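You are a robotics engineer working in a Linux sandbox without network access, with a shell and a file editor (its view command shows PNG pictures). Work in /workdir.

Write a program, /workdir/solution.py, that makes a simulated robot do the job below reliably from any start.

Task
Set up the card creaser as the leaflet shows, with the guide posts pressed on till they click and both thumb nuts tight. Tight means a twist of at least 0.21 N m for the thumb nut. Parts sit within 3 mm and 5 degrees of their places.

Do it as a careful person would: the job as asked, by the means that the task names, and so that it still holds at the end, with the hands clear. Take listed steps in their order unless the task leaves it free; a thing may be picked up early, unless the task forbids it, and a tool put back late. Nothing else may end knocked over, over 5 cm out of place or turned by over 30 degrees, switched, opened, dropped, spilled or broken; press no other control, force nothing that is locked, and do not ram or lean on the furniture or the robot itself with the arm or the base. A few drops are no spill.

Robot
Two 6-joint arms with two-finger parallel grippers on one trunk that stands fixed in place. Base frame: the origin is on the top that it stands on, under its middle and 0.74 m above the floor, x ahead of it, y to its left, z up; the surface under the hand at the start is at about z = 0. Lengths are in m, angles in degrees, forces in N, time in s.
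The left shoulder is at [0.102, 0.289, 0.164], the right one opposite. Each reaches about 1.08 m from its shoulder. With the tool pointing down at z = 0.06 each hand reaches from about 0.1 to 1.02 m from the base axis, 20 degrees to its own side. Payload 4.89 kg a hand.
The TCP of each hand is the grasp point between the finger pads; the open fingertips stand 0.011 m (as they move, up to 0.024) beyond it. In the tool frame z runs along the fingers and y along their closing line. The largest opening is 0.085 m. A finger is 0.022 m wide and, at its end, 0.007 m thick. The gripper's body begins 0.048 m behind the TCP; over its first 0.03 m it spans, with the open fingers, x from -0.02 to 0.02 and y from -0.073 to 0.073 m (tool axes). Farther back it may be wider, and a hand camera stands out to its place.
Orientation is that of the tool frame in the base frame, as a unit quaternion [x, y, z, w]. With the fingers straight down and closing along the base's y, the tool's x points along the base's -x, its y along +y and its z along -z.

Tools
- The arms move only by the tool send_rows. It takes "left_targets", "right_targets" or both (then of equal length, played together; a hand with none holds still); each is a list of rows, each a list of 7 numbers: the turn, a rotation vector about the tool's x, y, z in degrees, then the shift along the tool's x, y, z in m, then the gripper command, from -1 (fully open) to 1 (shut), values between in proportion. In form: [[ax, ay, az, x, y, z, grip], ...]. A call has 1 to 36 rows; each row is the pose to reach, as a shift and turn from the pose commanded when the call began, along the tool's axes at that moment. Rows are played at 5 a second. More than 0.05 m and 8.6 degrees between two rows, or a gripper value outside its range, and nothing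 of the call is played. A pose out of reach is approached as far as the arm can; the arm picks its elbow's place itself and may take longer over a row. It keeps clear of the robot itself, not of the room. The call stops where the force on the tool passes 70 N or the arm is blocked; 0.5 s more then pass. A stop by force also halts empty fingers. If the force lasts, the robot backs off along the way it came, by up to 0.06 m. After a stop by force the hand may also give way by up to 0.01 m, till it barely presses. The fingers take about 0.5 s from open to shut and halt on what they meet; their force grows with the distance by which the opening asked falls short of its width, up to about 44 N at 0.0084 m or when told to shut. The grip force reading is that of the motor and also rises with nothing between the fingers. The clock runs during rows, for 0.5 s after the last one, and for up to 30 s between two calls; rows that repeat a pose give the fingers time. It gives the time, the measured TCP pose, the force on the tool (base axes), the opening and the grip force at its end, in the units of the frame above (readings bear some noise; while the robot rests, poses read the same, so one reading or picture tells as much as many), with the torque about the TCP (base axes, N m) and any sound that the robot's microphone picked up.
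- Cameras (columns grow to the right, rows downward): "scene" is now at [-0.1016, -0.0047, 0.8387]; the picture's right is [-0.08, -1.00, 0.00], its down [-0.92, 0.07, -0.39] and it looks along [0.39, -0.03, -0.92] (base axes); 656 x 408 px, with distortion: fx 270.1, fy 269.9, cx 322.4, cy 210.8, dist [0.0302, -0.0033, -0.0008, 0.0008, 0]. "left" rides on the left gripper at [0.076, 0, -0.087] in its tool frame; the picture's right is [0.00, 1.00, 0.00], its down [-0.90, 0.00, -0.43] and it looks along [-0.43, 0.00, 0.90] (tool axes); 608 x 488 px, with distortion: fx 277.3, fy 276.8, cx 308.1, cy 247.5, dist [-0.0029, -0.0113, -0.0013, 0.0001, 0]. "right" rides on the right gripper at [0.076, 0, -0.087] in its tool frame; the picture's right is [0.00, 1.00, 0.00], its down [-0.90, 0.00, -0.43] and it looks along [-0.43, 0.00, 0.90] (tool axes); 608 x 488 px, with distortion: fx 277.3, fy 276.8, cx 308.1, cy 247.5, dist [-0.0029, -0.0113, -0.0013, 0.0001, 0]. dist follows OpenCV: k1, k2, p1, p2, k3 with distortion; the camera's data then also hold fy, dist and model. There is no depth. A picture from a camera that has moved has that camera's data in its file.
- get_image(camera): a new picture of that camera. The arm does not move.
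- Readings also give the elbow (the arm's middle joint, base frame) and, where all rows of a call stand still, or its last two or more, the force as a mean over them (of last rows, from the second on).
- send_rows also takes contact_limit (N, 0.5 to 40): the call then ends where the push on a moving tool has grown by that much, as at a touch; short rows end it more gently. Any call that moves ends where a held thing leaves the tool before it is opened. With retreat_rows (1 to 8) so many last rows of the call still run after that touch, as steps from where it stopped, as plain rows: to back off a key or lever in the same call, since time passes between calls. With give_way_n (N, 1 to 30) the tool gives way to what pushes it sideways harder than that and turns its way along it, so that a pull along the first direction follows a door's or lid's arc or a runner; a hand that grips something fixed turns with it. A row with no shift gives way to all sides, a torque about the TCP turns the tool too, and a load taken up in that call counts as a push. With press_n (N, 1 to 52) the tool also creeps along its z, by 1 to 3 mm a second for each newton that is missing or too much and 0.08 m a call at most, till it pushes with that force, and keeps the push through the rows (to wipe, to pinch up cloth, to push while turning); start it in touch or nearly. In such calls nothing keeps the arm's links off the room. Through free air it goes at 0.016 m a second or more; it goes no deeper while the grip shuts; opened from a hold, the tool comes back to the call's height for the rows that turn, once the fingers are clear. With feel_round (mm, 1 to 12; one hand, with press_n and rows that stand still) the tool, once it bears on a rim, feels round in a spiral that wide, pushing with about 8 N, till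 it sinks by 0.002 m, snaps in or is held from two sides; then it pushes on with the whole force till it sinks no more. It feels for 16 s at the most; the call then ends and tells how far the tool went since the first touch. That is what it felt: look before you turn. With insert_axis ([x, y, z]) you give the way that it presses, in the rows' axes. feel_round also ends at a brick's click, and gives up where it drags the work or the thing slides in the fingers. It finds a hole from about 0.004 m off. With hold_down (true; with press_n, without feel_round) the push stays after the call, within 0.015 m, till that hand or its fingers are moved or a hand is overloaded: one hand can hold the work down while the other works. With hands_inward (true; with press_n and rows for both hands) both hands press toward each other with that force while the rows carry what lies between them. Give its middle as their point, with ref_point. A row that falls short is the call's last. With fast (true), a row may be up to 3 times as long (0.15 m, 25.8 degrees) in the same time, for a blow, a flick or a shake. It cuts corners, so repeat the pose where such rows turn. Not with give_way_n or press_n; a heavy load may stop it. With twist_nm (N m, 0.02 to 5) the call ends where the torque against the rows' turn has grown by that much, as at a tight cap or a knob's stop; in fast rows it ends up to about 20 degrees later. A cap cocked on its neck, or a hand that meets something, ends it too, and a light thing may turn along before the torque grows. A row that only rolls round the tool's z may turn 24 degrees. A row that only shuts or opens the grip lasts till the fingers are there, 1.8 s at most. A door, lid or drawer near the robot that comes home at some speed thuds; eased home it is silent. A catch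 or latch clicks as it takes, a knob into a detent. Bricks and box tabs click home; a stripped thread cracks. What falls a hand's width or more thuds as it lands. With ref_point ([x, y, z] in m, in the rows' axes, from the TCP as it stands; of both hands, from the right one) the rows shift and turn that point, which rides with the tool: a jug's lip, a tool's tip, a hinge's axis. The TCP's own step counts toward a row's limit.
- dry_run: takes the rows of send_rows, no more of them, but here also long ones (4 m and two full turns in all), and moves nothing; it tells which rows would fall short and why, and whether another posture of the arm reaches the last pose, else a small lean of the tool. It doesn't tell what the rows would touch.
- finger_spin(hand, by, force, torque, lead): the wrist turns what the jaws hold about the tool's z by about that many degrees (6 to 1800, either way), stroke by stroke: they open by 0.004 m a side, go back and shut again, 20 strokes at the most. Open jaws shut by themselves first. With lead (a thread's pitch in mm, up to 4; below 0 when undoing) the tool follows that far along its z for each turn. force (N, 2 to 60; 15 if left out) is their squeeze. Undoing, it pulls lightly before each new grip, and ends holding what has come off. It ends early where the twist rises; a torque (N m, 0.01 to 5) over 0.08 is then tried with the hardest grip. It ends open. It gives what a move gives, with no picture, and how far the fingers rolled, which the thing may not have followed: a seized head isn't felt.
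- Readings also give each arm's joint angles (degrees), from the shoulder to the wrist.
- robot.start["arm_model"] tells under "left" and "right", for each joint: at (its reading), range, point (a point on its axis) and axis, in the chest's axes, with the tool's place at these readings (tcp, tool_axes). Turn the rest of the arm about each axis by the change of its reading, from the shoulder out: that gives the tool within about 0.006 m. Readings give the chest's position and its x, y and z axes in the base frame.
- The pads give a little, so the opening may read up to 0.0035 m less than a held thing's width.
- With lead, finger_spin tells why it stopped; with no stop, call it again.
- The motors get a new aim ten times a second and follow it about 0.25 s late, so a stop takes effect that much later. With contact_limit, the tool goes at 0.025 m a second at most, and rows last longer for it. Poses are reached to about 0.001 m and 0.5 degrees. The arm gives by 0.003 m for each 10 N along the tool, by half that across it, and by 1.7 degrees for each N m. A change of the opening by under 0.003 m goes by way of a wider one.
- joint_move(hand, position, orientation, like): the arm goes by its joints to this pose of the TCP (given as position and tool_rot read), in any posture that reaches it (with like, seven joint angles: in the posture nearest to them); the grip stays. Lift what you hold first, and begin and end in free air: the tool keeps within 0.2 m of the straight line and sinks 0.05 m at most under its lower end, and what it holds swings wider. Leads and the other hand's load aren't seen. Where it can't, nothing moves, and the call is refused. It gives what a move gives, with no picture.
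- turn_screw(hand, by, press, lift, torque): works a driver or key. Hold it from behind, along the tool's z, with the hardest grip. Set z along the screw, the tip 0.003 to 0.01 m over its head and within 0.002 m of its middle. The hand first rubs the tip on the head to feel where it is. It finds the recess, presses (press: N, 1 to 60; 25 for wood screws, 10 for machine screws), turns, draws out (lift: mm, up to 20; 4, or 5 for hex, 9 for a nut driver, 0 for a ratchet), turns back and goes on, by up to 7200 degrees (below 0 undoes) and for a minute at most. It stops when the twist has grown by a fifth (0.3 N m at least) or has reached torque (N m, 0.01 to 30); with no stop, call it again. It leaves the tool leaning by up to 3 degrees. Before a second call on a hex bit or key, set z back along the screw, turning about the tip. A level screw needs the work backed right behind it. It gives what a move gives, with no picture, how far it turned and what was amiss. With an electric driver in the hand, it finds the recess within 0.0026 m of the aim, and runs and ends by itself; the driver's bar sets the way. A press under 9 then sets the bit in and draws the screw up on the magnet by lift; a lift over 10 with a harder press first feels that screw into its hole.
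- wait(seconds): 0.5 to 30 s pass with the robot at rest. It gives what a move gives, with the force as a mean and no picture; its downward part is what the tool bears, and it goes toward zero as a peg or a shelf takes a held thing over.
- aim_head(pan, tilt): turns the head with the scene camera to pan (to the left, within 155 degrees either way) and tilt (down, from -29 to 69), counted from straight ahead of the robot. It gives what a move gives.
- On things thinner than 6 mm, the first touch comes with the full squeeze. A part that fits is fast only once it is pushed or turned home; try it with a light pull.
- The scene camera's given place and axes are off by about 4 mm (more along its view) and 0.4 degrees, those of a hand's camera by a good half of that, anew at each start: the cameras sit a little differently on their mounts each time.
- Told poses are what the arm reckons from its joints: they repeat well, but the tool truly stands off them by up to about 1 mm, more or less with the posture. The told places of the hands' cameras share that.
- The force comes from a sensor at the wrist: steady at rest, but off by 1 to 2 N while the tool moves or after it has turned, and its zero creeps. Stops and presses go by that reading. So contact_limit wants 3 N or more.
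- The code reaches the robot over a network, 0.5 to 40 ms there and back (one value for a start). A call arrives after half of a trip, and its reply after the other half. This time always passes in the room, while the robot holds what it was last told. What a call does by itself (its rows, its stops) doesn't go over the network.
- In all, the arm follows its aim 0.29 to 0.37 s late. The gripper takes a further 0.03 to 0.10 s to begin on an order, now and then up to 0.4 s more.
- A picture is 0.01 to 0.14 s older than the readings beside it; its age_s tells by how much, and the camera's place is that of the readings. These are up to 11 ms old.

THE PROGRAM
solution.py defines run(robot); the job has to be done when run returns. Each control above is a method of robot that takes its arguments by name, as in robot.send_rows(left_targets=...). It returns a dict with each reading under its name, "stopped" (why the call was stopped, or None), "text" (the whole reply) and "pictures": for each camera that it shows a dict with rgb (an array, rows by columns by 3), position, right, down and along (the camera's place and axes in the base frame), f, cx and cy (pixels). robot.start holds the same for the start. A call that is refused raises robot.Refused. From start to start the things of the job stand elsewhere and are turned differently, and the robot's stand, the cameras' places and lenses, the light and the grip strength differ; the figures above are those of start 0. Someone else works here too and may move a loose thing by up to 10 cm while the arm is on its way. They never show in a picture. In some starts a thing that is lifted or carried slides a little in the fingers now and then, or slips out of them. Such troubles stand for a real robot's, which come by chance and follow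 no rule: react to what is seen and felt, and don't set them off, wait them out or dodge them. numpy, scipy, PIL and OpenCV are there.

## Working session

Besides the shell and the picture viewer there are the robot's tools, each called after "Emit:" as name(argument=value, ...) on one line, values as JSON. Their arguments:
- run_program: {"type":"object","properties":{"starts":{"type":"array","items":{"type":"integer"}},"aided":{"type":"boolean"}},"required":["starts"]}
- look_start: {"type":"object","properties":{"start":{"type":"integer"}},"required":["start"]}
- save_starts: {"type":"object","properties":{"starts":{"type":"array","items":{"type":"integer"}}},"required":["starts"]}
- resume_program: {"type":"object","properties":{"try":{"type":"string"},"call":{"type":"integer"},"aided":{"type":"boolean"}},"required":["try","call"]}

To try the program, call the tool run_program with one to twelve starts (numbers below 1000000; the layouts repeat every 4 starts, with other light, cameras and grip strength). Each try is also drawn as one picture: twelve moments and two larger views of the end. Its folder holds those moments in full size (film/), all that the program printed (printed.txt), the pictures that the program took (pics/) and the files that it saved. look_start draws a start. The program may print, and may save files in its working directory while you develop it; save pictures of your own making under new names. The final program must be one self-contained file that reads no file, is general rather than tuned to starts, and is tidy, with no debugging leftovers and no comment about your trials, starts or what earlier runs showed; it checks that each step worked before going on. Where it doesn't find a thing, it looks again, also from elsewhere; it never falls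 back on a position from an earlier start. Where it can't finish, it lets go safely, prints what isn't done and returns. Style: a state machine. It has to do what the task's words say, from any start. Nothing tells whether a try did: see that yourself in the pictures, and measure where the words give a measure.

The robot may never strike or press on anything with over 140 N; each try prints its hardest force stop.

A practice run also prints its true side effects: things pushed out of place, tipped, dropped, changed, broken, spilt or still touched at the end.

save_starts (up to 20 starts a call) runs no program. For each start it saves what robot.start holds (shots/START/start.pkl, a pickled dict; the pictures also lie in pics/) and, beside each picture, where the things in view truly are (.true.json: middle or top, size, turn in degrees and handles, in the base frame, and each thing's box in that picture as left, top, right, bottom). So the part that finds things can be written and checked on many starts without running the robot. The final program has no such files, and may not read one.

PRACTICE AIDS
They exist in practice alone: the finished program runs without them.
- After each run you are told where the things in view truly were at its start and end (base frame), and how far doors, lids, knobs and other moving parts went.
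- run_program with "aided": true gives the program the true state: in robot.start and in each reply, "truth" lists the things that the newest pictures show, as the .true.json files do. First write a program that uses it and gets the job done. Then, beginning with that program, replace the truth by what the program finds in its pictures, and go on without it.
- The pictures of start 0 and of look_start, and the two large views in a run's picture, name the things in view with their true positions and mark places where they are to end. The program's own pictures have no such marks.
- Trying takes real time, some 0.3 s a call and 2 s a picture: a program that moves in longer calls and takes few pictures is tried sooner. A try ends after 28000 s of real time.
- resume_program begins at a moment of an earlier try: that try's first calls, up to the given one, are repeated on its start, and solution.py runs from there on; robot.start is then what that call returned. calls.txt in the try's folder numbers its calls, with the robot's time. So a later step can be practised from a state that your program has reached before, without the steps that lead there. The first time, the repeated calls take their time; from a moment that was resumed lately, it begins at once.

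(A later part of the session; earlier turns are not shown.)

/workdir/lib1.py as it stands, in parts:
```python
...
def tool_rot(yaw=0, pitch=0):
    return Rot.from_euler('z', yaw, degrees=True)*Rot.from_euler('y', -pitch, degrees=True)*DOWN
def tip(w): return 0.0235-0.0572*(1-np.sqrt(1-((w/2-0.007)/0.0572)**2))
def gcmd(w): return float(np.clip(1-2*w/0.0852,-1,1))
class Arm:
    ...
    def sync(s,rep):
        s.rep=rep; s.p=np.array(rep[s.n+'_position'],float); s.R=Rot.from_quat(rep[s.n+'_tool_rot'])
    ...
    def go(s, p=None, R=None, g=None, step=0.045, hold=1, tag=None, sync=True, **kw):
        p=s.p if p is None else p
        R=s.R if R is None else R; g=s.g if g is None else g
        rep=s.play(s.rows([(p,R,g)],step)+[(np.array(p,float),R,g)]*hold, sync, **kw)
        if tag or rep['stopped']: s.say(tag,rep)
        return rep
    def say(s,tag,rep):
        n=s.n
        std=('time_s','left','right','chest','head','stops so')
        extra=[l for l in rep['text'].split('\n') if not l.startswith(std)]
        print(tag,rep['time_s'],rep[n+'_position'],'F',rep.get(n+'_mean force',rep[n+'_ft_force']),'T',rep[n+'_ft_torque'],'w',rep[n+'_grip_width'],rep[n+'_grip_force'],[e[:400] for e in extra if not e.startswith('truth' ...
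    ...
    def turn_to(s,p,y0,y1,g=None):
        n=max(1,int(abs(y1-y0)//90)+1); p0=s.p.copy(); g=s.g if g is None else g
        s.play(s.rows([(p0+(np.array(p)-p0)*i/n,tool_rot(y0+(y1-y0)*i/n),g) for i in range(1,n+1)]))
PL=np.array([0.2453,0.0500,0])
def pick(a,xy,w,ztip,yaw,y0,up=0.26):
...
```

View /workdir/v/a.png

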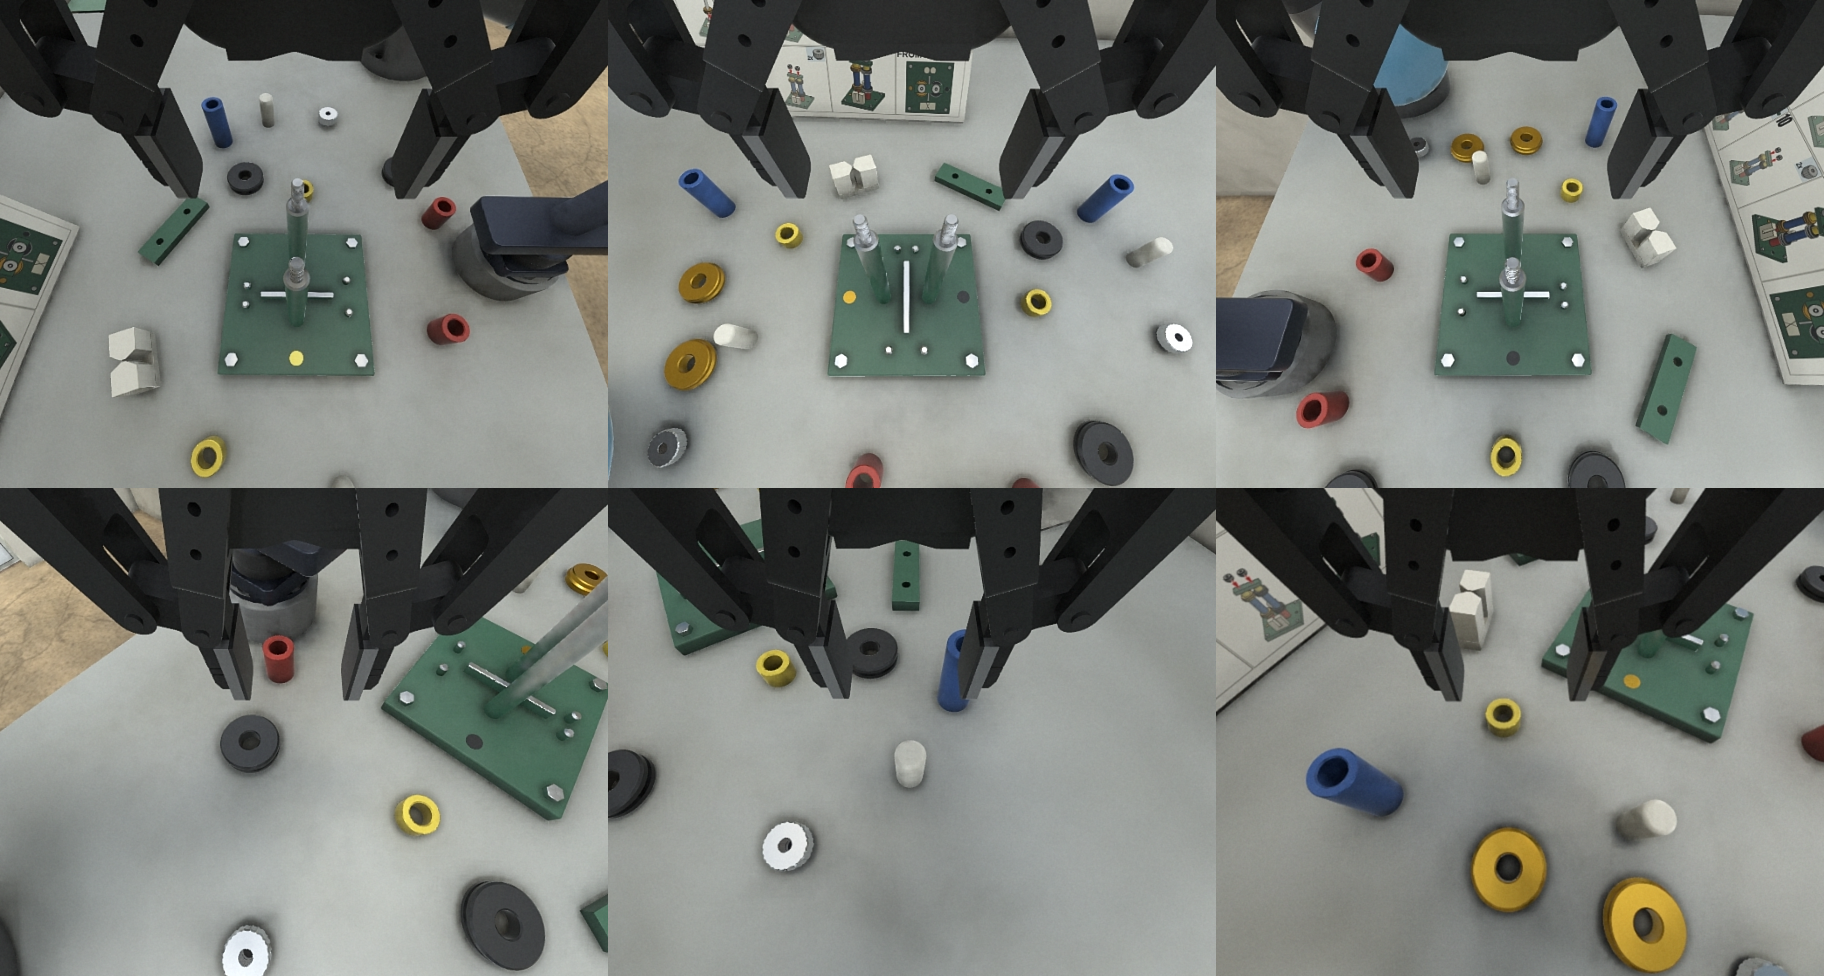

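```bash
cd /workdir && tail -n 32 runs/006_start0/calls.txt | cut -c1-200; tail -n 22 runs/006_start0/printed.txt | cut -c1-260; cat runs/007_start3/solution.py | tail -n 30
```

```text
145 222.5 s send_rows
146 223.6 s send_rows
147 224.6 s send_rows
148 224.6 s get_image
149 227.5 s send_rows
150 229.3 s send_rows
151 231.4 s send_rows
152 232.6 s send_rows
153 232.7 s get_image
154 233.7 s send_rows
155 236.7 s send_rows
156 239.2 s send_rows
157 240.2 s send_rows
158 244.2 s send_rows
159 245.1 s send_rows
160 245.1 s get_image
161 245.9 s send_rows
162 246.8 s send_rows
163 248.2 s send_rows
164 249.0 s send_rows
165 249.1 s get_image
166 250.7 s send_rows
167 251.7 s send_rows
168 252.8 s send_rows
169 252.8 s get_image
170 254.9 s send_rows
171 254.9 s get_image
172 256.7 s send_rows
173 258.9 s finger_spin
174 258.9 s get_image
175 260.1 s send_rows
176 260.2 s get_image
open 203.9 [0.2445, 0.0752, 0.1431] F [0.02, 0.01, -0.21] T [0.0, 0.01, -0.01] w 0.0581 0.1 []
park 209.5 [0.4205, 0.4203, 0.3796] F [-1.5, -3.7, 1.4] T [0.51, -0.16, 0.07] w 0.0852 0.0 []
--- bar
close 218.5 [0.4238, -0.1401, 0.0258] F [-0.02, -1.18, 1.77] T [0.16, 0.04, -0.01] w 0.0281 44.3 []
lift 220.5 [0.4248, -0.1408, 0.2596] F [0.1, -1.5, -1.2] T [0.18, 0.03, -0.01] w 0.0281 44.0 []
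over 224.6 [0.2451, 0.0496, 0.222] F [0.1, -0.7, -0.7] T [0.11, 0.01, -0.01] w 0.0281 43.5 []
seat 0.19007006253299358
touch 227.5 [0.2454, 0.05, 0.1955] F [-0.7, 0.2, 1.5] T [-0.02, -0.12, 0.0] w 0.0281 43.6 ["stopped in row 12 (right hand): the force on the tool changed by as much as was asked; the commanded pose now lies on the row's line, as far along as the tool got"]
press 229.3 [0.2454, 0.0501, 0.1954] F [-1.18, -0.66, 6.75] T [-0.15, -0.02, 0.0] w 0.0281 43.7 []
open 231.4 [0.2454, 0.05, 0.1955] F [-0.22, -0.29, 0.98] T [0.01, -0.05, 0.01] w 0.036 0.1 []
park 236.7 [0.4211, -0.4192, 0.3797] F [0.0, -2.9, 0.7] T [0.3, 0.08, -0.02] w 0.0852 0.1 []
tuck 239.2 [0.441, -0.1385, 0.6179] F [-0.4, -3.4, 0.2] T [0.4, 0.04, -0.02] w 0.0852 0.0 []
[20.3, 10.9, 0.0, 33.8, 44.5, 90.6, 20.2] [0.1331, -0.386, 0.581]
--- nut
close 248.2 [0.1517, -0.1462, 0.2732] F [0.54, 0.99, -0.55] T [-0.13, 0.06, -0.02] w 0.0 35.0 []
lift 249.0 [0.1517, -0.1462, 0.2732] F [0.5, 0.9, -0.6] T [-0.12, 0.05, -0.02] w 0.0 35.3 []
over 252.8 [0.2452, 0.0245, 0.225] F [-0.2, -0.1, -0.2] T [0.0, -0.03, 0.01] w 0.0 35.6 []
seat 0.20493779656731007
touch 254.9 [0.245, 0.0244, 0.2148] F [0.0, 0.0, 0.8] T [-0.02, 0.0, 0.0] w 0.0 35.0 ["stopped in row 8 (left hand): the force on the tool changed by as much as was asked; the commanded pose now lies on the row's line, as far along as the tool got"]
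press 256.7 [0.245, 0.0244, 0.2147] F [-0.7, 1.03, 5.46] T [0.0, 0.0, 0.0] w 0.0 35.4 []
spin 258.9 [0.2453, 0.0255, 0.2147] F [-0.14, 0.07, 1.45] T [-0.02, 0.03, 0.0] w 0.0 36.0 ['fingers rolled: 0.0', 'strokes: 0', 'stopped: the jaws are shut, and hold nothing']
[0.709, 0.705, 0.0, -0.003] [47.0, -7.4, 0.0, 116.5, 108.8, 90.0, -43.3] ['stopped', 'text', 'time_s', 'chest position', 'chest axes', 'head pan, tilt', 'fingers rolled', 'strokes', 'truth', 'pictures']
def run(robot):
    R=Arm(robot,'right'); L=Arm(robot,'left')
    L.go([0.42,0.42,0.38],tool_rot(0)); R.go([0.33,-0.05,0.26],tool_rot(0)); R.turn_to([0.33,-0.05,0.26],0,45)
    seen=set()
    def test(xy,yaw,z=0.022,g=0.0):
        poses=[(R.p+(np.array([*xy,0.26])-R.p)*i/3,tool_rot(45+(yaw-45)*i/3)) for i in (1,2,3)]+[(np.array([*xy,z]),tool_rot(yaw))]
        rows=[];prev=np.zeros(3)
        for q,Q in poses:
            rows.append([*map(float,np.degrees((R.R.inv()*Q).as_rotvec())), *map(float,R.R.inv().apply(q-R.p)), g])
        t=robot.dry_run(right_targets=rows)['text']
        if 'every row' in t: return '+'
        k=''.join(c for c in t if not c.isdigit())
        if k not in seen: seen.add(k); print('   ',xy,yaw,t)
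        return '.'
    yaws=list(range(-90,200,30)); print(yaws)
    t0=time.time()
    for xy in [(0.065,-0.058),(0.084,-0.046),(0.089,-0.028),(0.08,0.0),(0.068,0.1),(0.05,-0.1),(0.12,-0.213),(0.173,-0.207),(0.2,-0.24),(0.258,-0.3),(0.17,-0.295),(0.1,-0.15)]:
        print(xy,round(np.hypot(xy[0]-0.06,xy[1]+0.42),3),''.join(test(xy,y) for y in yaws))
    print(time.time()-t0)
    def cyl(h,r,z):
        h=np.radians(h); return np.array([0.06+r*np.cos(h)+0.134*np.sin(h),0.42+r*np.sin(h)-0.134*np.cos(h),z])
    R.go([0.35,-0.25,0.26])
    L.go(cyl(20,0.3,0.68)); 
    for h in (0,-20,-45):
        L.go(cyl(h,0.24,0.70),tool_rot(h))
    L.say('tuck',L.rep); print(L.rep['left_joint angles'],L.rep['left_elbow']); robot.get_image(camera='scene')
    R.go([0.33,-0.05,0.26])
    for xy in [(0.171,0.345),(0.19,0.333),(0.199,0.246),(0.114,0.239),(0.084,0.188),(0.27,0.277),(0.321,0.373),(0.15,0.32),(0.2,0.4)]:
        print(xy,round(np.hypot(xy[0]-0.06,xy[1]-0.42),3),''.join(test(xy,y) for y in yaws))
    R.turn_to([0.171,0.345,0.26],45,135); R.say('over',R.rep); print(R.rep['right_joint angles'],R.rep['right_elbow']);robot.get_image(camera='scene'); robot.get_image(camera='right')
```

```bash
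cd /workdir && cat lib1.py > solution.py && cat >> solution.py <<'E'
def run(robot):
    R=Arm(robot,'right'); L=Arm(robot,'left')
    def cyl(h,r,z):
        h=np.radians(h); return np.array([0.06+r*np.cos(h)+0.134*np.sin(h),-(0.42+r*np.sin(h)-0.134*np.cos(h)),z])
    R.go(cyl(20,0.3,0.68))
    for h in (0,-20,-45): R.go(cyl(h,0.24,0.70),tool_rot(-h))
    R.say('tuck',R.rep)
    L.go([0.33,0.05,0.28]); L.turn_to([0.3,-0.05,0.26],0,-135)
    pick(L,(0.12,-0.213),0.03,0.005,-135,-135); off=0.005+tip(0.03); t=PL+[0,-0.0254,0]
    L.turn_to(t+[0,0,0.26],-135,-90); L.go(t+[0,0,0.197+off],tool_rot(-90)); L.go(t+[0,0,0.197+off],tool_rot(-90),tag='over'); robot.get_image(camera='left')
    print('seat',0.177+off)
    L.go(t+[0,0,0.17+off],step=0.002,contact_limit=4,tag='touch'); robot.get_image(camera='left')
    L.go(hold=5,press_n=6,tag='press')
    for i in range(8):
        rep=robot.finger_spin(hand='left',by=720,force=15,torque=0.3,lead=1.25); L.say('spin',rep); print(rep['text'] if i==0 else '',rep['left_tool_rot'],rep['left_joint angles'])
        robot.get_image(camera='left')
        if rep['stopped']: break
    L.sync(rep); L.g=gcmd(0.04); L.go(L.p+[0,0,0.05]); robot.get_image(camera='left')
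E
```

```text
(no output)
```

Emit:
resume_program(try="006_start0", call=155, aided=true)

```text
start 0: the program ran to its end; ended at 438 s after 32 calls; force stops 0; side effects: none; picture: runs/009_start0/film.png
truly, at the start (base frame, m): red spacer middle [0.313, 0.21, 0.019], turned -97.0 degrees; ridged wheel middle [0.114, 0.239, 0.007], turned -68.0 degrees; blue spacer middle [0.338, 0.328, 0.034], turned -90.0 degrees; ridged wheel middle [0.276, 0.272, 0.007], turned -84.0 degrees; yellow spacer middle [0.361, 0.061, 0.009], turned -104.0 degrees; red spacer middle [0.084, -0.046, 0.019], turned -122.0 degrees; grooved wheel middle [0.068, -0.119, 0.007], turned -103.0 degrees; blue spacer middle [0.301, -0.308, 0.034], turned -114.0 degrees; grooved wheel middle [0.216, -0.203, 0.007], turned -121.0 degrees; yellow spacer middle [0.295, -0.111, 0.009], turned -122.0 degrees; card guide middle [0.44, 0.124, 0.023], turned -105.0 degrees; bridge bar middle [0.424, -0.14, 0.006], turned -115.0 degrees; guide post middle [0.199, 0.246, 0.024], turned -89.0 degrees; guide post middle [0.343, -0.232, 0.024], turned -93.0 degrees; thumb nut middle [0.12, -0.213, 0.009], turned -70.0 degrees; leaflet middle [0.646, -0.035, 0.133], turned -93.0 degrees
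truly, at the end (base frame, m): ridged wheel middle [0.114, 0.239, 0.007], turned -68.0 degrees; blue spacer middle [0.338, 0.328, 0.034], turned -90.0 degrees; ridged wheel middle [0.245, 0.075, 0.058], turned -112.0 degrees; yellow spacer middle [0.361, 0.061, 0.009], turned -104.0 degrees; grooved wheel middle [0.245, 0.024, 0.058], turned -144.0 degrees; blue spacer middle [0.245, 0.024, 0.099], turned -18.0 degrees; grooved wheel middle [0.245, 0.024, 0.14], turned -121.0 degrees; yellow spacer middle [0.245, 0.024, 0.156], turned -122.0 degrees; card guide middle [0.44, 0.124, 0.023], turned -105.0 degrees; bridge bar middle [0.245, 0.05, 0.172], turned -90.0 degrees; guide post middle [0.199, 0.246, 0.024], turned -89.0 degrees; thumb nut middle [0.19, 0.333, 0.009], turned -66.0 degrees; guide post middle [0.343, -0.232, 0.024], turned -93.0 degrees; thumb nut middle [0.245, 0.025, 0.186], turned -40.0 degrees; leaflet middle [0.646, -0.035, 0.133], turned -93.0 degrees
.135, -0.1562, 0.6998] F [0.6, -2.0, 0.8] T [0.23, 0.1, -0.01] w 0.0852 0.1 []
close 258.9 [0.1199, -0.2129, 0.0279] F [0.66, 1.12, -0.25] T [-0.14, 0.06, -0.02] w 0.0295 43.5 []
lift 261.0 [0.1195, -0.213, 0.2603] F [0.3, 1.0, -1.4] T [-0.14, 0.0, -0.04] w 0.0295 43.5 []
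over 264.9 [0.2448, 0.0246, 0.2241] F [0.2, -0.2, -0.6] T [0.04, 0.02, 0.0] w 0.0295 44.0 []
seat 0.20493779656731007
touch 266.7 [0.2452, 0.0246, 0.2176] F [-0.3, 0.1, -1.1] T [-0.01, -0.04, -0.01] w 0.0295 43.5 ["stopped in row 6 (left hand): the force on the tool changed by as much as was asked; the commanded pose now lies on the row's line, as far along as the tool got"]
press 268.6 [0.2448, 0.0245, 0.2137] F [-1.92, 0.72, 3.68] T [0.08, -0.01, 0.01] w 0.0295 43.2 []
spin 318.3 [0.2446, 0.025, 0.2117] F [-0.22, -0.23, -0.56] T [0.01, -0.03, 0.01] w 0.0449 0.0 ['fingers rolled: 720.0', 'strokes: 6']
time_s: 318.3
left_position: [0.2446, 0.025, 0.2117]
left_tool_rot: [0.704, 0.71, 0.006, 0.004]
left_ft_force: [-0.2, -0.2, -0.4]
left_mean force: [-0.22, -0.23, -0.56]
left_ft_torque: [0.01, -0.03, 0.01]
left_grip_width: 0.0449
left_grip_force: 0.0
left_joint angles: [47.5, -7.4, 0.0, 117.1, 110.2, 90.7, -42.1]
left_elbow: [0.018, 0.4559, 0.5861]
right_position: [0.1352, -0.1562, 0.6998]
right_tool_rot: [-0.383, 0.924, -0.001, 0.0]
right_ft_force: [0.1, -2.0, 0.3]
right_mean force: [0.25, -1.81, 0.4]
right_ft_torque: [0.23, 0.05, 0.0]
right_grip_width: 0.0852
right_grip_force: 0.1
right_joint angles: [45.0, -3.8, 0.0, 29.2, 25.3, 90.1, -0.1]
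right_elbow: [0.0351, -0.435, 0.5882]
chest position: [0.0001, -0.0001, 0.164]
chest axes: [[1.0, 0.0, 0.0], [0.0, 1.0, 0.0], [0.0, 0.0, 1.0]]
head pan, tilt: [-4.6, 67.0]
fingers rolled: 720.0
strokes: 6 [0.704, 0.71, 0.006, 0.004] [47.5, -7.4, 0.0, 117.1, 110.2, 90.7, -42.1]
spin 371.8 [0.2448, 0.0246, 0.2099] F [-0.16, 0.0, -0.34] T [-0.02, -0.02, -0.01] w 0.0449 0.1 ['fingers rolled: 720.0', 'strokes: 6']
 [0.706, 0.708, 0.003, 0.002] [47.3, -7.2, 0.0, 117.2, 110.2, 90.4, -42.5]
spin 424.3 [0.2445, 0.0246, 0.2082] F [-0.24, 0.07, -0.41] T [0.0, -0.05, 0.0] w 0.0444 0.0 ['fingers rolled: 720.0', 'strokes: 6']
 [0.707, 0.707, 0.006, 0.004] [47.5, -7.2, 0.0, 117.5, 110.8, 90.7, -42.5]
spin 437.0 [0.2445, 0.0246, 0.2084] F [0.14, 0.53, -0.45] T [-0.08, 0.03, -0.01] w 0.0439 0.1 ['fingers rolled: 9.0', 'strokes: 2', 'stopped: the twist at the wrist rose to the torque asked for']
 [0.839, 0.544, 0.006, 0.001] [47.5, -7.1, 0.0, 117.4, 110.5, 90.6, -66.7]
```

```bash
cd /workdir && ls runs/009_start0/pics | tail -n 24 | tr '\n' ' '; tail -n 14 runs/009_start0/calls.txt; cat > /tmp/m.py <<'E'
import glob,cv2,numpy as np
fs=sorted(glob.glob('runs/009_start0/pics/*left.png'))[-8:]
ims=[cv2.resize(cv2.imread(f)[::-1,::-1][60:330,150:450],None,fx=1.5,fy=1.5,interpolation=cv2.INTER_CUBIC) for f in fs]
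cv2.imwrite('v/a.png',np.vstack([np.hstack(ims[:4]),np.hstack(ims[4:])]))
E
python3 /tmp/m.py
```

```text
197_left.json 197_left.png 202_left.json 202_left.png 206_left.json 206_left.png 208_left.json 208_left.png 213_left.json 213_left.png 216_left.json 216_left.png 219_left.json 219_left.png 221_left.json 221_left.png 223_left.json 223_left.png 174 264.9 s get_image
175 266.7 s send_rows
176 266.8 s get_image
177 268.6 s send_rows
178 318.3 s finger_spin
179 318.4 s get_image
180 371.8 s finger_spin
181 371.8 s get_image
182 424.3 s finger_spin
183 424.3 s get_image
184 437.0 s finger_spin
185 437.0 s get_image
186 438.2 s send_rows
187 438.3 s get_image
```

View /workdir/v/a.png

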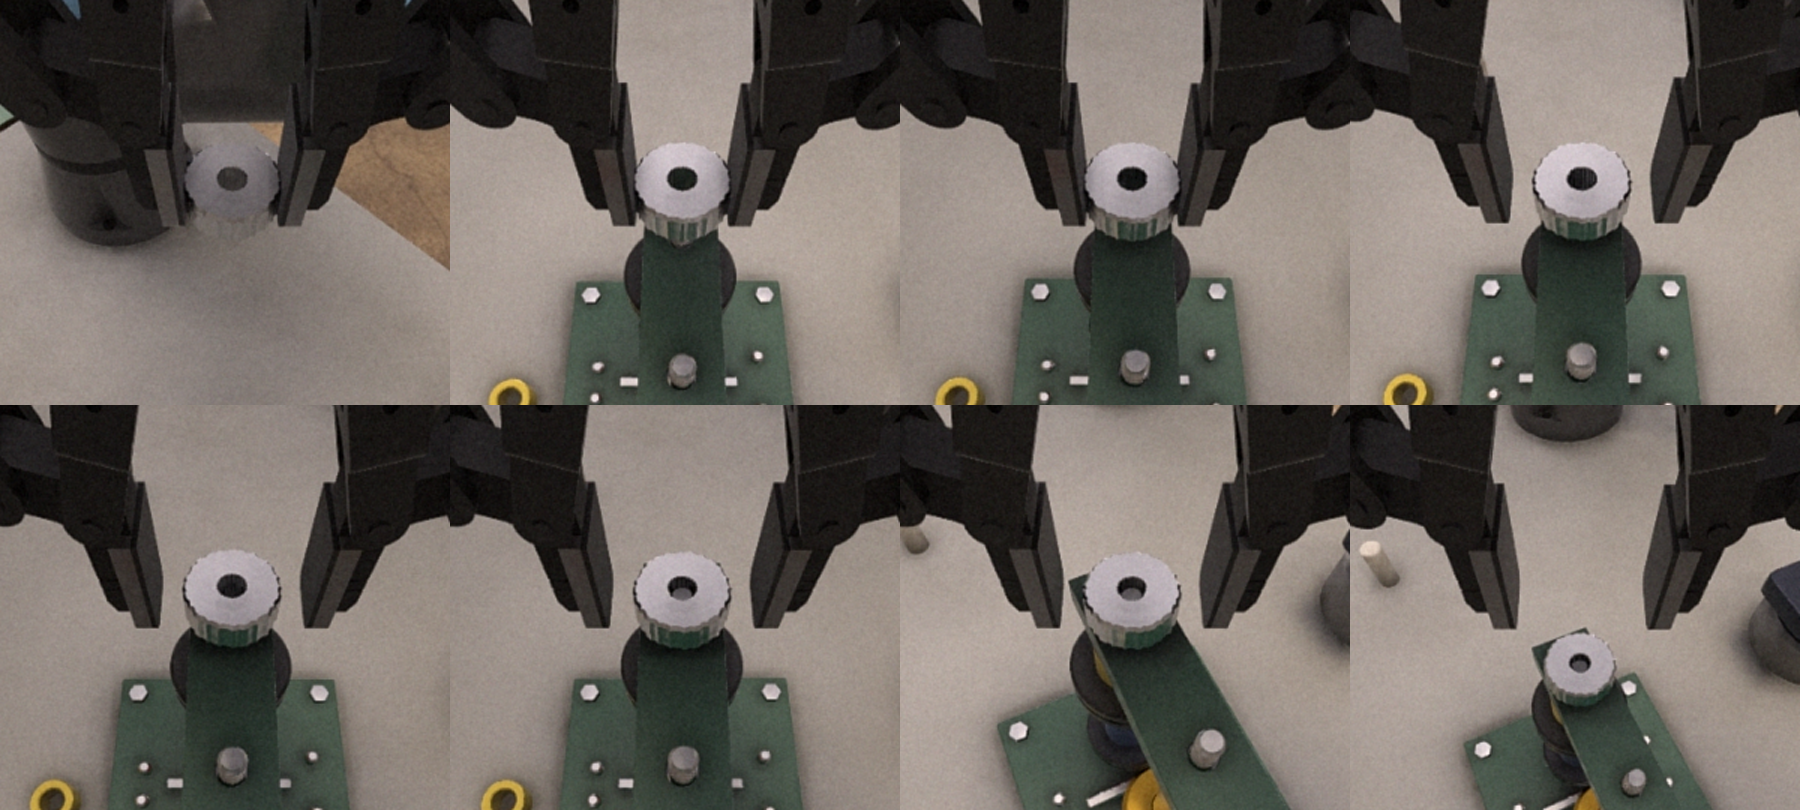

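```bash
cd /workdir && mkdir -p src && cat > data.py <<'E'
import pickle,cv2,numpy as np,glob
def load(s):
    L=pickle.load(open(f'runs/008_start{s}/log.pkl','rb'))
    for e in L: e['pic']['rgb']=cv2.imdecode(e['pic']['rgb'],1)
    return L
E
cat > /tmp/m.py <<'E'
import sys; sys.path.insert(0,'/workdir')
from data import *
from scipy.spatial.transform import Rotation as Rot
def proj(pic,P):
    R=np.array([pic['right'],pic['down'],pic['along']]).T
    q=(np.atleast_2d(P)-pic['position'])@R
    return np.c_[pic['f']*q[:,0]/q[:,2]+pic['cx'],pic['fy']*q[:,1]/q[:,2]+pic['cy']],q[:,2]
best={}
for s in range(1,9):
    for e in load(s):
        for t in e['truth']:
            u,d=proj(e['pic'],t['centre']); u=u[0]
            if 70<u[0]<540 and 60<u[1]<270: best.setdefault(t['name'],[]).append((d[0],u,e['pic']['rgb'],max(t['size'])))
rows=[]
for k in ['card guide','bridge bar','ridged wheel','grooved wheel','thumb nut','guide post']:
    r=[]
    for d,u,im,sz in sorted(best[k],key=lambda q:q[0])[:12:2]:
        h=int(sz*.8*277/d); r.append(cv2.resize(cv2.getRectSubPix(im,(2*h,2*h),tuple(map(float,u))),(280,280),interpolation=cv2.INTER_CUBIC)[::-1,::-1,::-1])
    rows.append(np.hstack(r))
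cv2.imwrite('v/a.png',np.vstack(rows))
E
python3 /tmp/m.py
```

```text
(no output)
```

View /workdir/v/a.png

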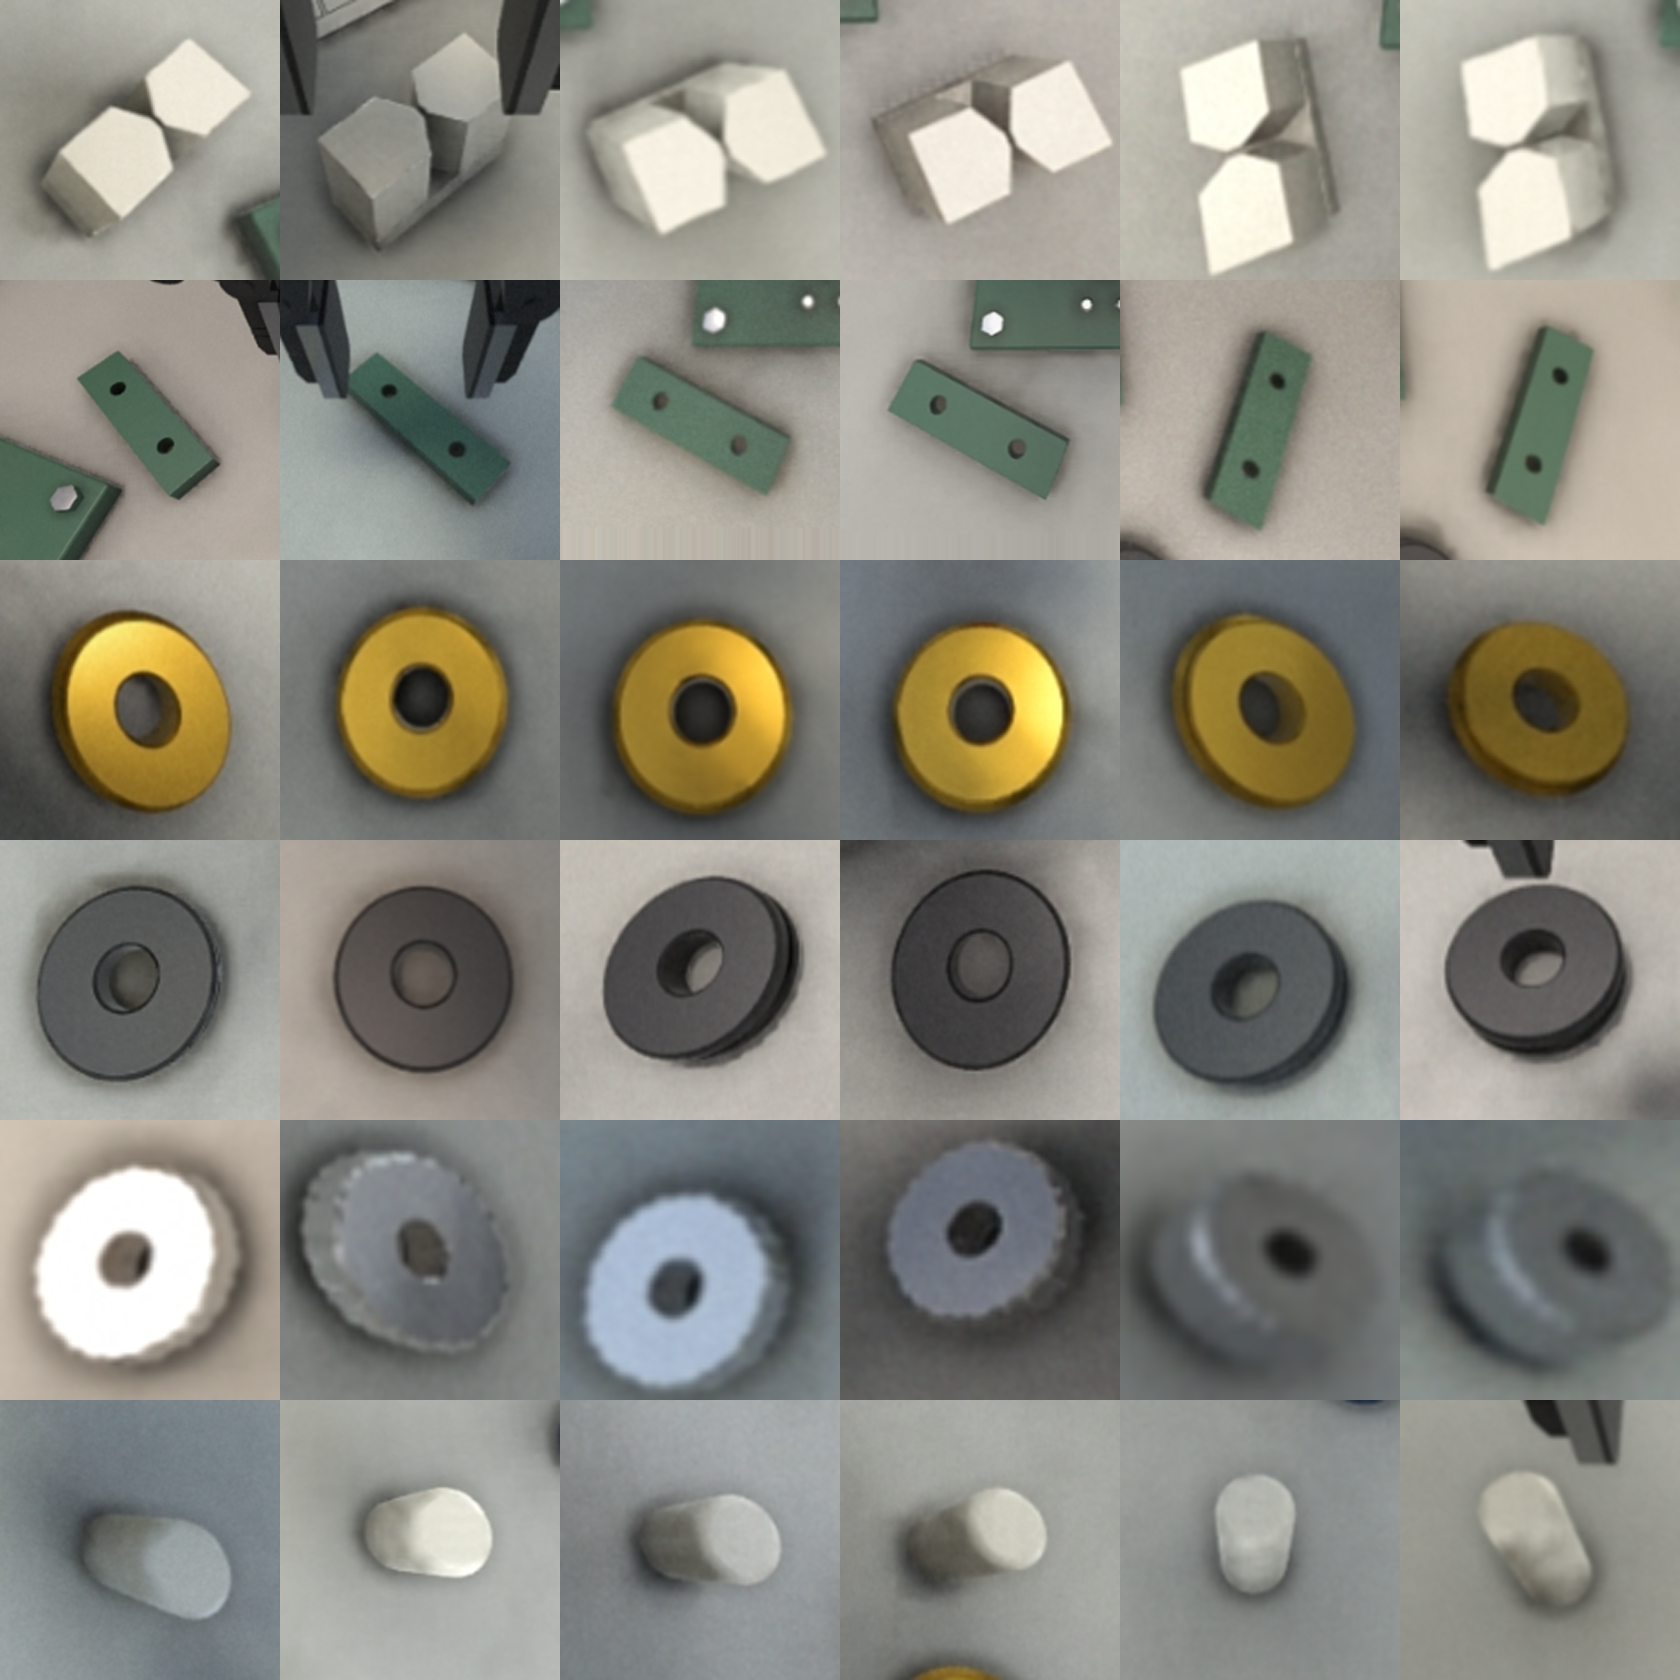

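```bash
cd /workdir && cat > src/10_shapes.py <<'E'
"""Sets up the card creaser: posts, card guide, spacers, wheels, bridge bar and thumb nuts.

Things are found by fitting edge models to the pictures of the hand cameras, which are calibrated
on the base plate. Lengths are in metres and angles in degrees.
"""
from dataclasses import dataclass, field
from itertools import product

import cv2
import numpy as np
from scipy.ndimage import map_coordinates, maximum_filter
from scipy.spatial.transform import Rotation as Rot

UP = np.array([0.0, 0.0, 1.0])


# ---------------------------------------------------------------- geometry

def vec(*values):
    return np.array(values, float)


def turn(axis, angle):
    return Rot.from_euler(axis, angle, degrees=True)


def wrap(angle, period=360.0):
    return (angle + period / 2) % period - period / 2


def heading(direction):
    return float(np.degrees(np.arctan2(direction[1], direction[0])))


def gap(a, b):
    """Distance between two points as seen from above."""
    return float(np.hypot(a[0] - b[0], a[1] - b[1]))


@dataclass
class Pose:
    at: np.ndarray
    rot: Rot = field(default_factory=Rot.identity)

    def __call__(self, points):
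        return self.rot.apply(points) + self.at

    def __mul__(self, other):
        return Pose(self(other.at), self.rot * other.rot)

    def inv(self):
        return Pose(-self.rot.inv().apply(self.at), self.rot.inv())

    def moved(self, shift):
        return Pose(self.at + shift, self.rot)

    def nudged(self, step):
        """Shifted by step[:3] and turned about its own origin by the rotation vector step[3:]."""
        return Pose(self.at + step[:3], Rot.from_rotvec(step[3:]) * self.rot)

    @property
    def yaw(self):
        return heading(self.rot.apply([1, 0, 0]))

    @property
    def tilt(self):
        return float(np.degrees(np.arccos(np.clip(self.rot.apply(UP)[2], -1, 1))))


# ---------------------------------------------------------------- edge models
# An edge is an array of rows [point (3), tangent (3), weight]; edges(eye) gives those seen from eye.

EDGE_STEP = 0.0025


def line_edge(start, end, weight):
    length = np.linalg.norm(end - start)
    count = int(round(length / EDGE_STEP)) - 1
    if count < 1:
        return np.zeros((0, 7))
    points = start + np.outer(np.arange(1, count + 1) / (count + 1), end - start)
    return np.c_[points, np.tile([*(end - start) / length, weight], (count, 1))]


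def arc_edge(centre, radius, weight, middle=0.0, half=np.pi):
    count = int(2 * half * max(radius, 0.006) / EDGE_STEP)
    a = middle + half * ((2 * np.arange(count) + 1) / max(count, 1) - 1)
    c, s, o = np.cos(a), np.sin(a), np.zeros(count)
    return np.c_[centre + radius * np.c_[c, s, o], -s, c, o, o + weight]


@dataclass
class Cylinder:
    radius: float
    low: float
    high: float
    bores: tuple = (0.0, 0.0)
    xy: tuple = (0.0, 0.0)
    weights: tuple = (1.0, 0.7, 0.4)    # the face in view, the flanks, the rim of the other face

    def edges(self, eye):
        face, flank, rim = self.weights
        middle = np.radians(heading(eye[:2] - self.xy))
        half = np.arccos(min(1.0, self.radius / max(gap(eye, self.xy), 1e-9)))
        found = []
        for z, bore, seen in zip((self.low, self.high), self.bores, (eye[2] < self.low, eye[2] > self.high)):
            centre = vec(*self.xy, z)
            if seen:
                found += [arc_edge(centre, r, face) for r in (self.radius, bore) if r]
            else:
                found.append(arc_edge(centre, self.radius, rim, middle, half))
        for a in (middle - half, middle + half) if half > 0.5 else ():
            xy = self.xy + self.radius * vec(np.cos(a), np.sin(a))
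            found.append(line_edge(vec(*xy, self.low), vec(*xy, self.high), flank))
        return np.vstack(found)


@dataclass
class Prism:
    corners: list                       # convex, counterclockwise
    low: float
    high: float
    holes: tuple = ()                   # (x, y, radius)
    weights: tuple = (1.0, 0.4, 0.3)    # the face in view, the upright edges, the rim of the other face

    def edges(self, eye):
        face, flank, rim = self.weights
        starts = np.array(self.corners, float)
        ends = np.roll(starts, -1, axis=0)
        facing = ((eye[:2] - starts) * (ends - starts)[:, ::-1] * [1, -1]).sum(1) > 0
        found = []
        for z, seen in ((self.low, eye[2] < self.low), (self.high, eye[2] > self.high)):
            found += [line_edge(vec(*a, z), vec(*b, z), face if seen else rim)
                      for a, b, front in zip(starts, ends, facing) if seen or front]
            found += [arc_edge(vec(x, y, z), r, face) for x, y, r in self.holes if seen]
        found += [line_edge(vec(*a, self.low), vec(*a, self.high), flank)
                  for a, front in zip(starts, facing | np.roll(facing, 1)) if front]
        return np.vstack(found)


def rectangle(x, y):
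    return [(x, -y), (x, y), (-x, y), (-x, -y)]


def edges_of(solids, eye):
    found = np.vstack([solid.edges(eye) for solid in solids])
    return found[found[:, 6] > 0]
E
cat > src/30_view.py <<'E'


# ---------------------------------------------------------------- pictures

CAMERA_MOUNT = Pose(vec(0.0757, 0.0, -0.0863), Rot.from_euler("xyz", [-25.5, 0, 90], degrees=True))


class View:
    """One picture and the pose of its camera. A hand camera's pose is taken from the tool's."""

    def __init__(self, picture, tcp=None, mount=CAMERA_MOUNT, opening=0.0):
        self.lens = [picture["f"], picture.get("fy", picture["f"]), picture["cx"], picture["cy"]]
        self.dist = list(picture.get("dist", [0.0] * 5))
        self.image = cv2.GaussianBlur(np.asarray(picture["rgb"], np.float32), (0, 0), 0.8)
        self.dx = cv2.Sobel(self.image, cv2.CV_32F, 1, 0, scale=1 / 8)
        self.dy = cv2.Sobel(self.image, cv2.CV_32F, 0, 1, scale=1 / 8)
        self.grain = float(np.percentile(np.sqrt((self.dx ** 2 + self.dy ** 2).sum(2)), 40))
        self.free = np.ones(self.image.shape[:2], np.float32)
        axes = Rot.from_matrix(np.array([picture["right"], picture["down"], picture["along"]]).T)
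        self.camera = Pose(np.array(picture["position"], float), axes)
        if tcp is not None:
            self.tool = Pose(tcp, axes * CAMERA_MOUNT.rot.inv())
            self.camera = self.tool * mount
            for block in finger_blocks(opening):
                self.cover(self.tool(block))

    def cover(self, corners):
        """Marks what a convex body hides as not to be looked at."""
        if self.camera.inv()(corners)[:, 2].min() > 0.005:
            hull = cv2.convexHull(np.round(self.project(corners)).astype(np.int32))
            cv2.fillConvexPoly(self.free, hull, 0.0)

    def project(self, points, camera=None):
        q = (camera or self.camera).inv()(np.reshape(points, (-1, 3)))
        x, y = np.clip(q[:, :2] / np.maximum(q[:, 2:], 1e-4), -1.7, 1.7).T
        k1, k2, p1, p2, k3 = self.dist
        r2 = x * x + y * y
        gain = 1 + r2 * (k1 + r2 * (k2 + r2 * k3))
        u = x * gain + 2 * p1 * x * y + p2 * (r2 + 2 * x * x)
        v = y * gain + 2 * p2 * x * y + p1 * (r2 + 2 * y * y)
        return np.c_[u, v] * self.lens[:2] + self.lens[2:]

    @staticmethod
    def sample(image, uv):
        uv = np.asarray(uv, np.float32)
        grid = uv if uv.ndim == 3 else uv[:, None]
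        values = cv2.remap(image, np.ascontiguousarray(grid), None, cv2.INTER_LINEAR)
        return values if uv.ndim == 3 else values[:, 0]

    def shows(self, points):
        return self.sample(self.free, self.project(points)) > 0.99

    def from_above(self, xs, ys, z):
        """The picture laid flat on the level z, with rows along y, and where it is valid."""
        x, y = np.meshgrid(xs, ys)
        uv = self.project(np.dstack([x, y, np.full_like(x, z)])).reshape(*x.shape, 2)
        return self.sample(self.image, uv), self.sample(self.free, uv) > 0.99

    def trace(self, solids, pose):
        """The model's edge points in view: their places on the model, pixels, normals and weights."""
        edges = edges_of(solids, pose.inv()(self.camera.at))
        uv = self.project(pose(edges[:, :3]))
        along = self.project(pose(edges[:, :3] + 0.001 * edges[:, 3:6])) - uv
        normals = along[:, ::-1] * [1, -1] / np.maximum(np.linalg.norm(along, axis=1, keepdims=True), 1e-9)
        return edges[:, :3], uv, normals, edges[:, 6] * (self.sample(self.free, uv) > 0.99), edges[:, 6].sum()

    def edge_profiles(self, uv, normals, offsets):
        """The contrast across each edge point at the offsets, and how edge-like it is, from -1 to 1."""
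        grid = uv[:, None] + offsets[None, :, None] * normals[:, None]
        dx, dy = self.sample(self.dx, grid), self.sample(self.dy, grid)
        nx, ny = normals.T[:, :, None, None]
        across, along = ((dx * nx + dy * ny) ** 2).sum(2), ((dy * nx - dx * ny) ** 2).sum(2)
        floor = 1.5 * self.grain + 0.012 * self.sample(self.image, grid).mean(2)
        return np.sqrt(across), (across - 2 * along) / (across + 2 * along + floor ** 2)

    def match(self, solids, pose, reach):
        """Pairs the model's edge points with edges of the picture within reach pixels."""
        points, uv, normals, weights, _ = self.trace(solids, pose)
        offsets = np.arange(-reach, reach + 0.1, 0.5)
        contrast, likeness = self.edge_profiles(uv, normals, offsets)
        before, here, after = contrast[:, :-2], contrast[:, 1:-1], contrast[:, 2:]
        merit = ((here >= before) & (here > after)) * np.sqrt(here) * np.maximum(likeness[:, 1:-1], 0)
        merit = merit * np.exp(-(offsets[1:-1] / reach) ** 2)
        pick = np.arange(len(uv)), merit.argmax(1)
        shift = 0.25 * (before - after)[pick] / np.minimum((before - 2 * here + after)[pick], -1e-6)
        found = uv + (offsets[1:-1][pick[1]] + np.clip(shift, -0.5, 0.5))[:, None] * normals
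        weights = weights * (self.sample(self.free, found) > 0.99)
        return points, found, normals, weights * np.maximum(likeness[:, 1:-1][pick], 0) * (merit[pick] > 0)

    def agreement(self, solids, pose):
        """How well the picture bears out the model's edges, up to 1, and the share of them in view."""
        _, uv, normals, weights, total = self.trace(solids, pose)
        likeness = self.edge_profiles(uv, normals, vec(-0.7, 0, 0.7))[1].max(1)
        return float(likeness @ weights / max(weights.sum(), 1e-6)), float(weights.sum() / total)


def solve(misfit, weights, spread, tolerance):
    """Robust least squares near zero for misfit(step), each unknown held back by its spread."""
    base = misfit(np.zeros(len(spread)))
    slopes = np.zeros((len(base), len(spread)))
    for i in np.flatnonzero(spread):
        slopes[:, i] = (misfit(np.eye(len(spread))[i] * 1e-4) - base) * spread[i] / 1e-4
    step = np.zeros(len(spread))
    for _ in range(6):
        trust = weights / (1 + ((base + slopes @ step) / tolerance) ** 2)
        step = -np.linalg.solve(slopes.T @ (slopes * trust[:, None]) + np.eye(len(spread)), slopes.T @ (base * trust))
    return step * spread


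def fit(view, solids, pose, spread, frame=None, reaches=(5, 3, 2, 2)):
    """Moves a model onto its edges in a view. spread frees its six motions in the frame's axes."""
    axes = (frame or Rot.identity()).as_matrix()
    for reach in reaches:
        points, found, normals, weights = view.match(solids, pose, reach)

        def stepped(step):
            return pose.nudged(np.r_[axes @ step[:3], axes @ step[3:]])

        pose = stepped(solve(lambda step: ((view.project(stepped(step)(points)) - found) * normals).sum(1),
                             weights, np.array(spread, float), reach / 4))
    return pose
E
cat > src/20_things.py <<'E'


# ---------------------------------------------------------------- the gripper

FULL_OPENING = 0.0852


def fingertip(opening):
    """How far the fingertips stand beyond the TCP; they swing on links."""
    return 0.0235 - 0.0572 * (1 - np.sqrt(1 - ((opening / 2 - 0.007) / 0.0572) ** 2))


def slab(x, *profile):
    """Corners of a convex body in the tool frame: a profile of (y, z) points drawn out between two x."""
    return np.array([(xi, y, z) for xi in x for y, z in profile])


def finger_blocks(opening):
    y, z = opening / 2, fingertip(opening)
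    side = [slab((-0.011, 0.011), (y, z), (y + 0.007, z), (y + 0.013, z - 0.022), (y + 0.013, z - 0.038), (y, z - 0.038)),
            slab((-0.0137, 0.0137), (y + 0.007, z - 0.038), (y + 0.018, z - 0.036), (y + 0.036, z - 0.05),
                 (0.073, -0.075), (0.06, -0.09), (0.02, -0.09)),
            slab((-0.02, 0.02), (y + 0.001, z - 0.043), (y + 0.013, z - 0.038), (0.02, -0.085), (0.006, -0.085))]
    palm = slab((-0.03, 0.03), (-0.04, -0.052), (0.04, -0.052), (0.04, -0.09), (-0.04, -0.09))
    return side + [block * [1, -1, 1] for block in side] + [palm]
E
cat > build.sh <<'E'
#!/bin/bash
# usage: build.sh [extra dev files...]
cd /workdir; cat src/[0-9]*.py > sol.py; cat sol.py "$@" > solution.py
E
chmod +x build.sh; cat src/[0-9]*.py > sol.py; cat > /tmp/m.py <<'E'
import sys; sys.path.insert(0,'/workdir')
from data import *
from sol import *
L=load(2); ims=[]
for i in (1,4,5,6):
    e=L[i]; v=View(e['pic'],np.array(e['rep']['right_position']),opening=e['rep']['right_grip_width'])
    im=(255*(e['pic']['rgb']/255.)**.55).astype(np.uint8); ed=cv2.Canny((v.free*255).astype(np.uint8),50,100)>0; im[ed]=(255,0,0); ims.append(cv2.resize(im[::-1,::-1,::-1][:260],None,fx=1.5,fy=1.5)); print(v.grain,e['rep']['right_grip_width'])
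cv2.imwrite('v/a.png',np.vstack([np.hstack(ims[:2]),np.hstack(ims[2:])]))
E
python3 /tmp/m.py
```

```text
1.1633961200714111 0.0852
1.1473606824874878 0.0428
0.9178955554962158 0.0508
1.0087971687316895 0.038
```

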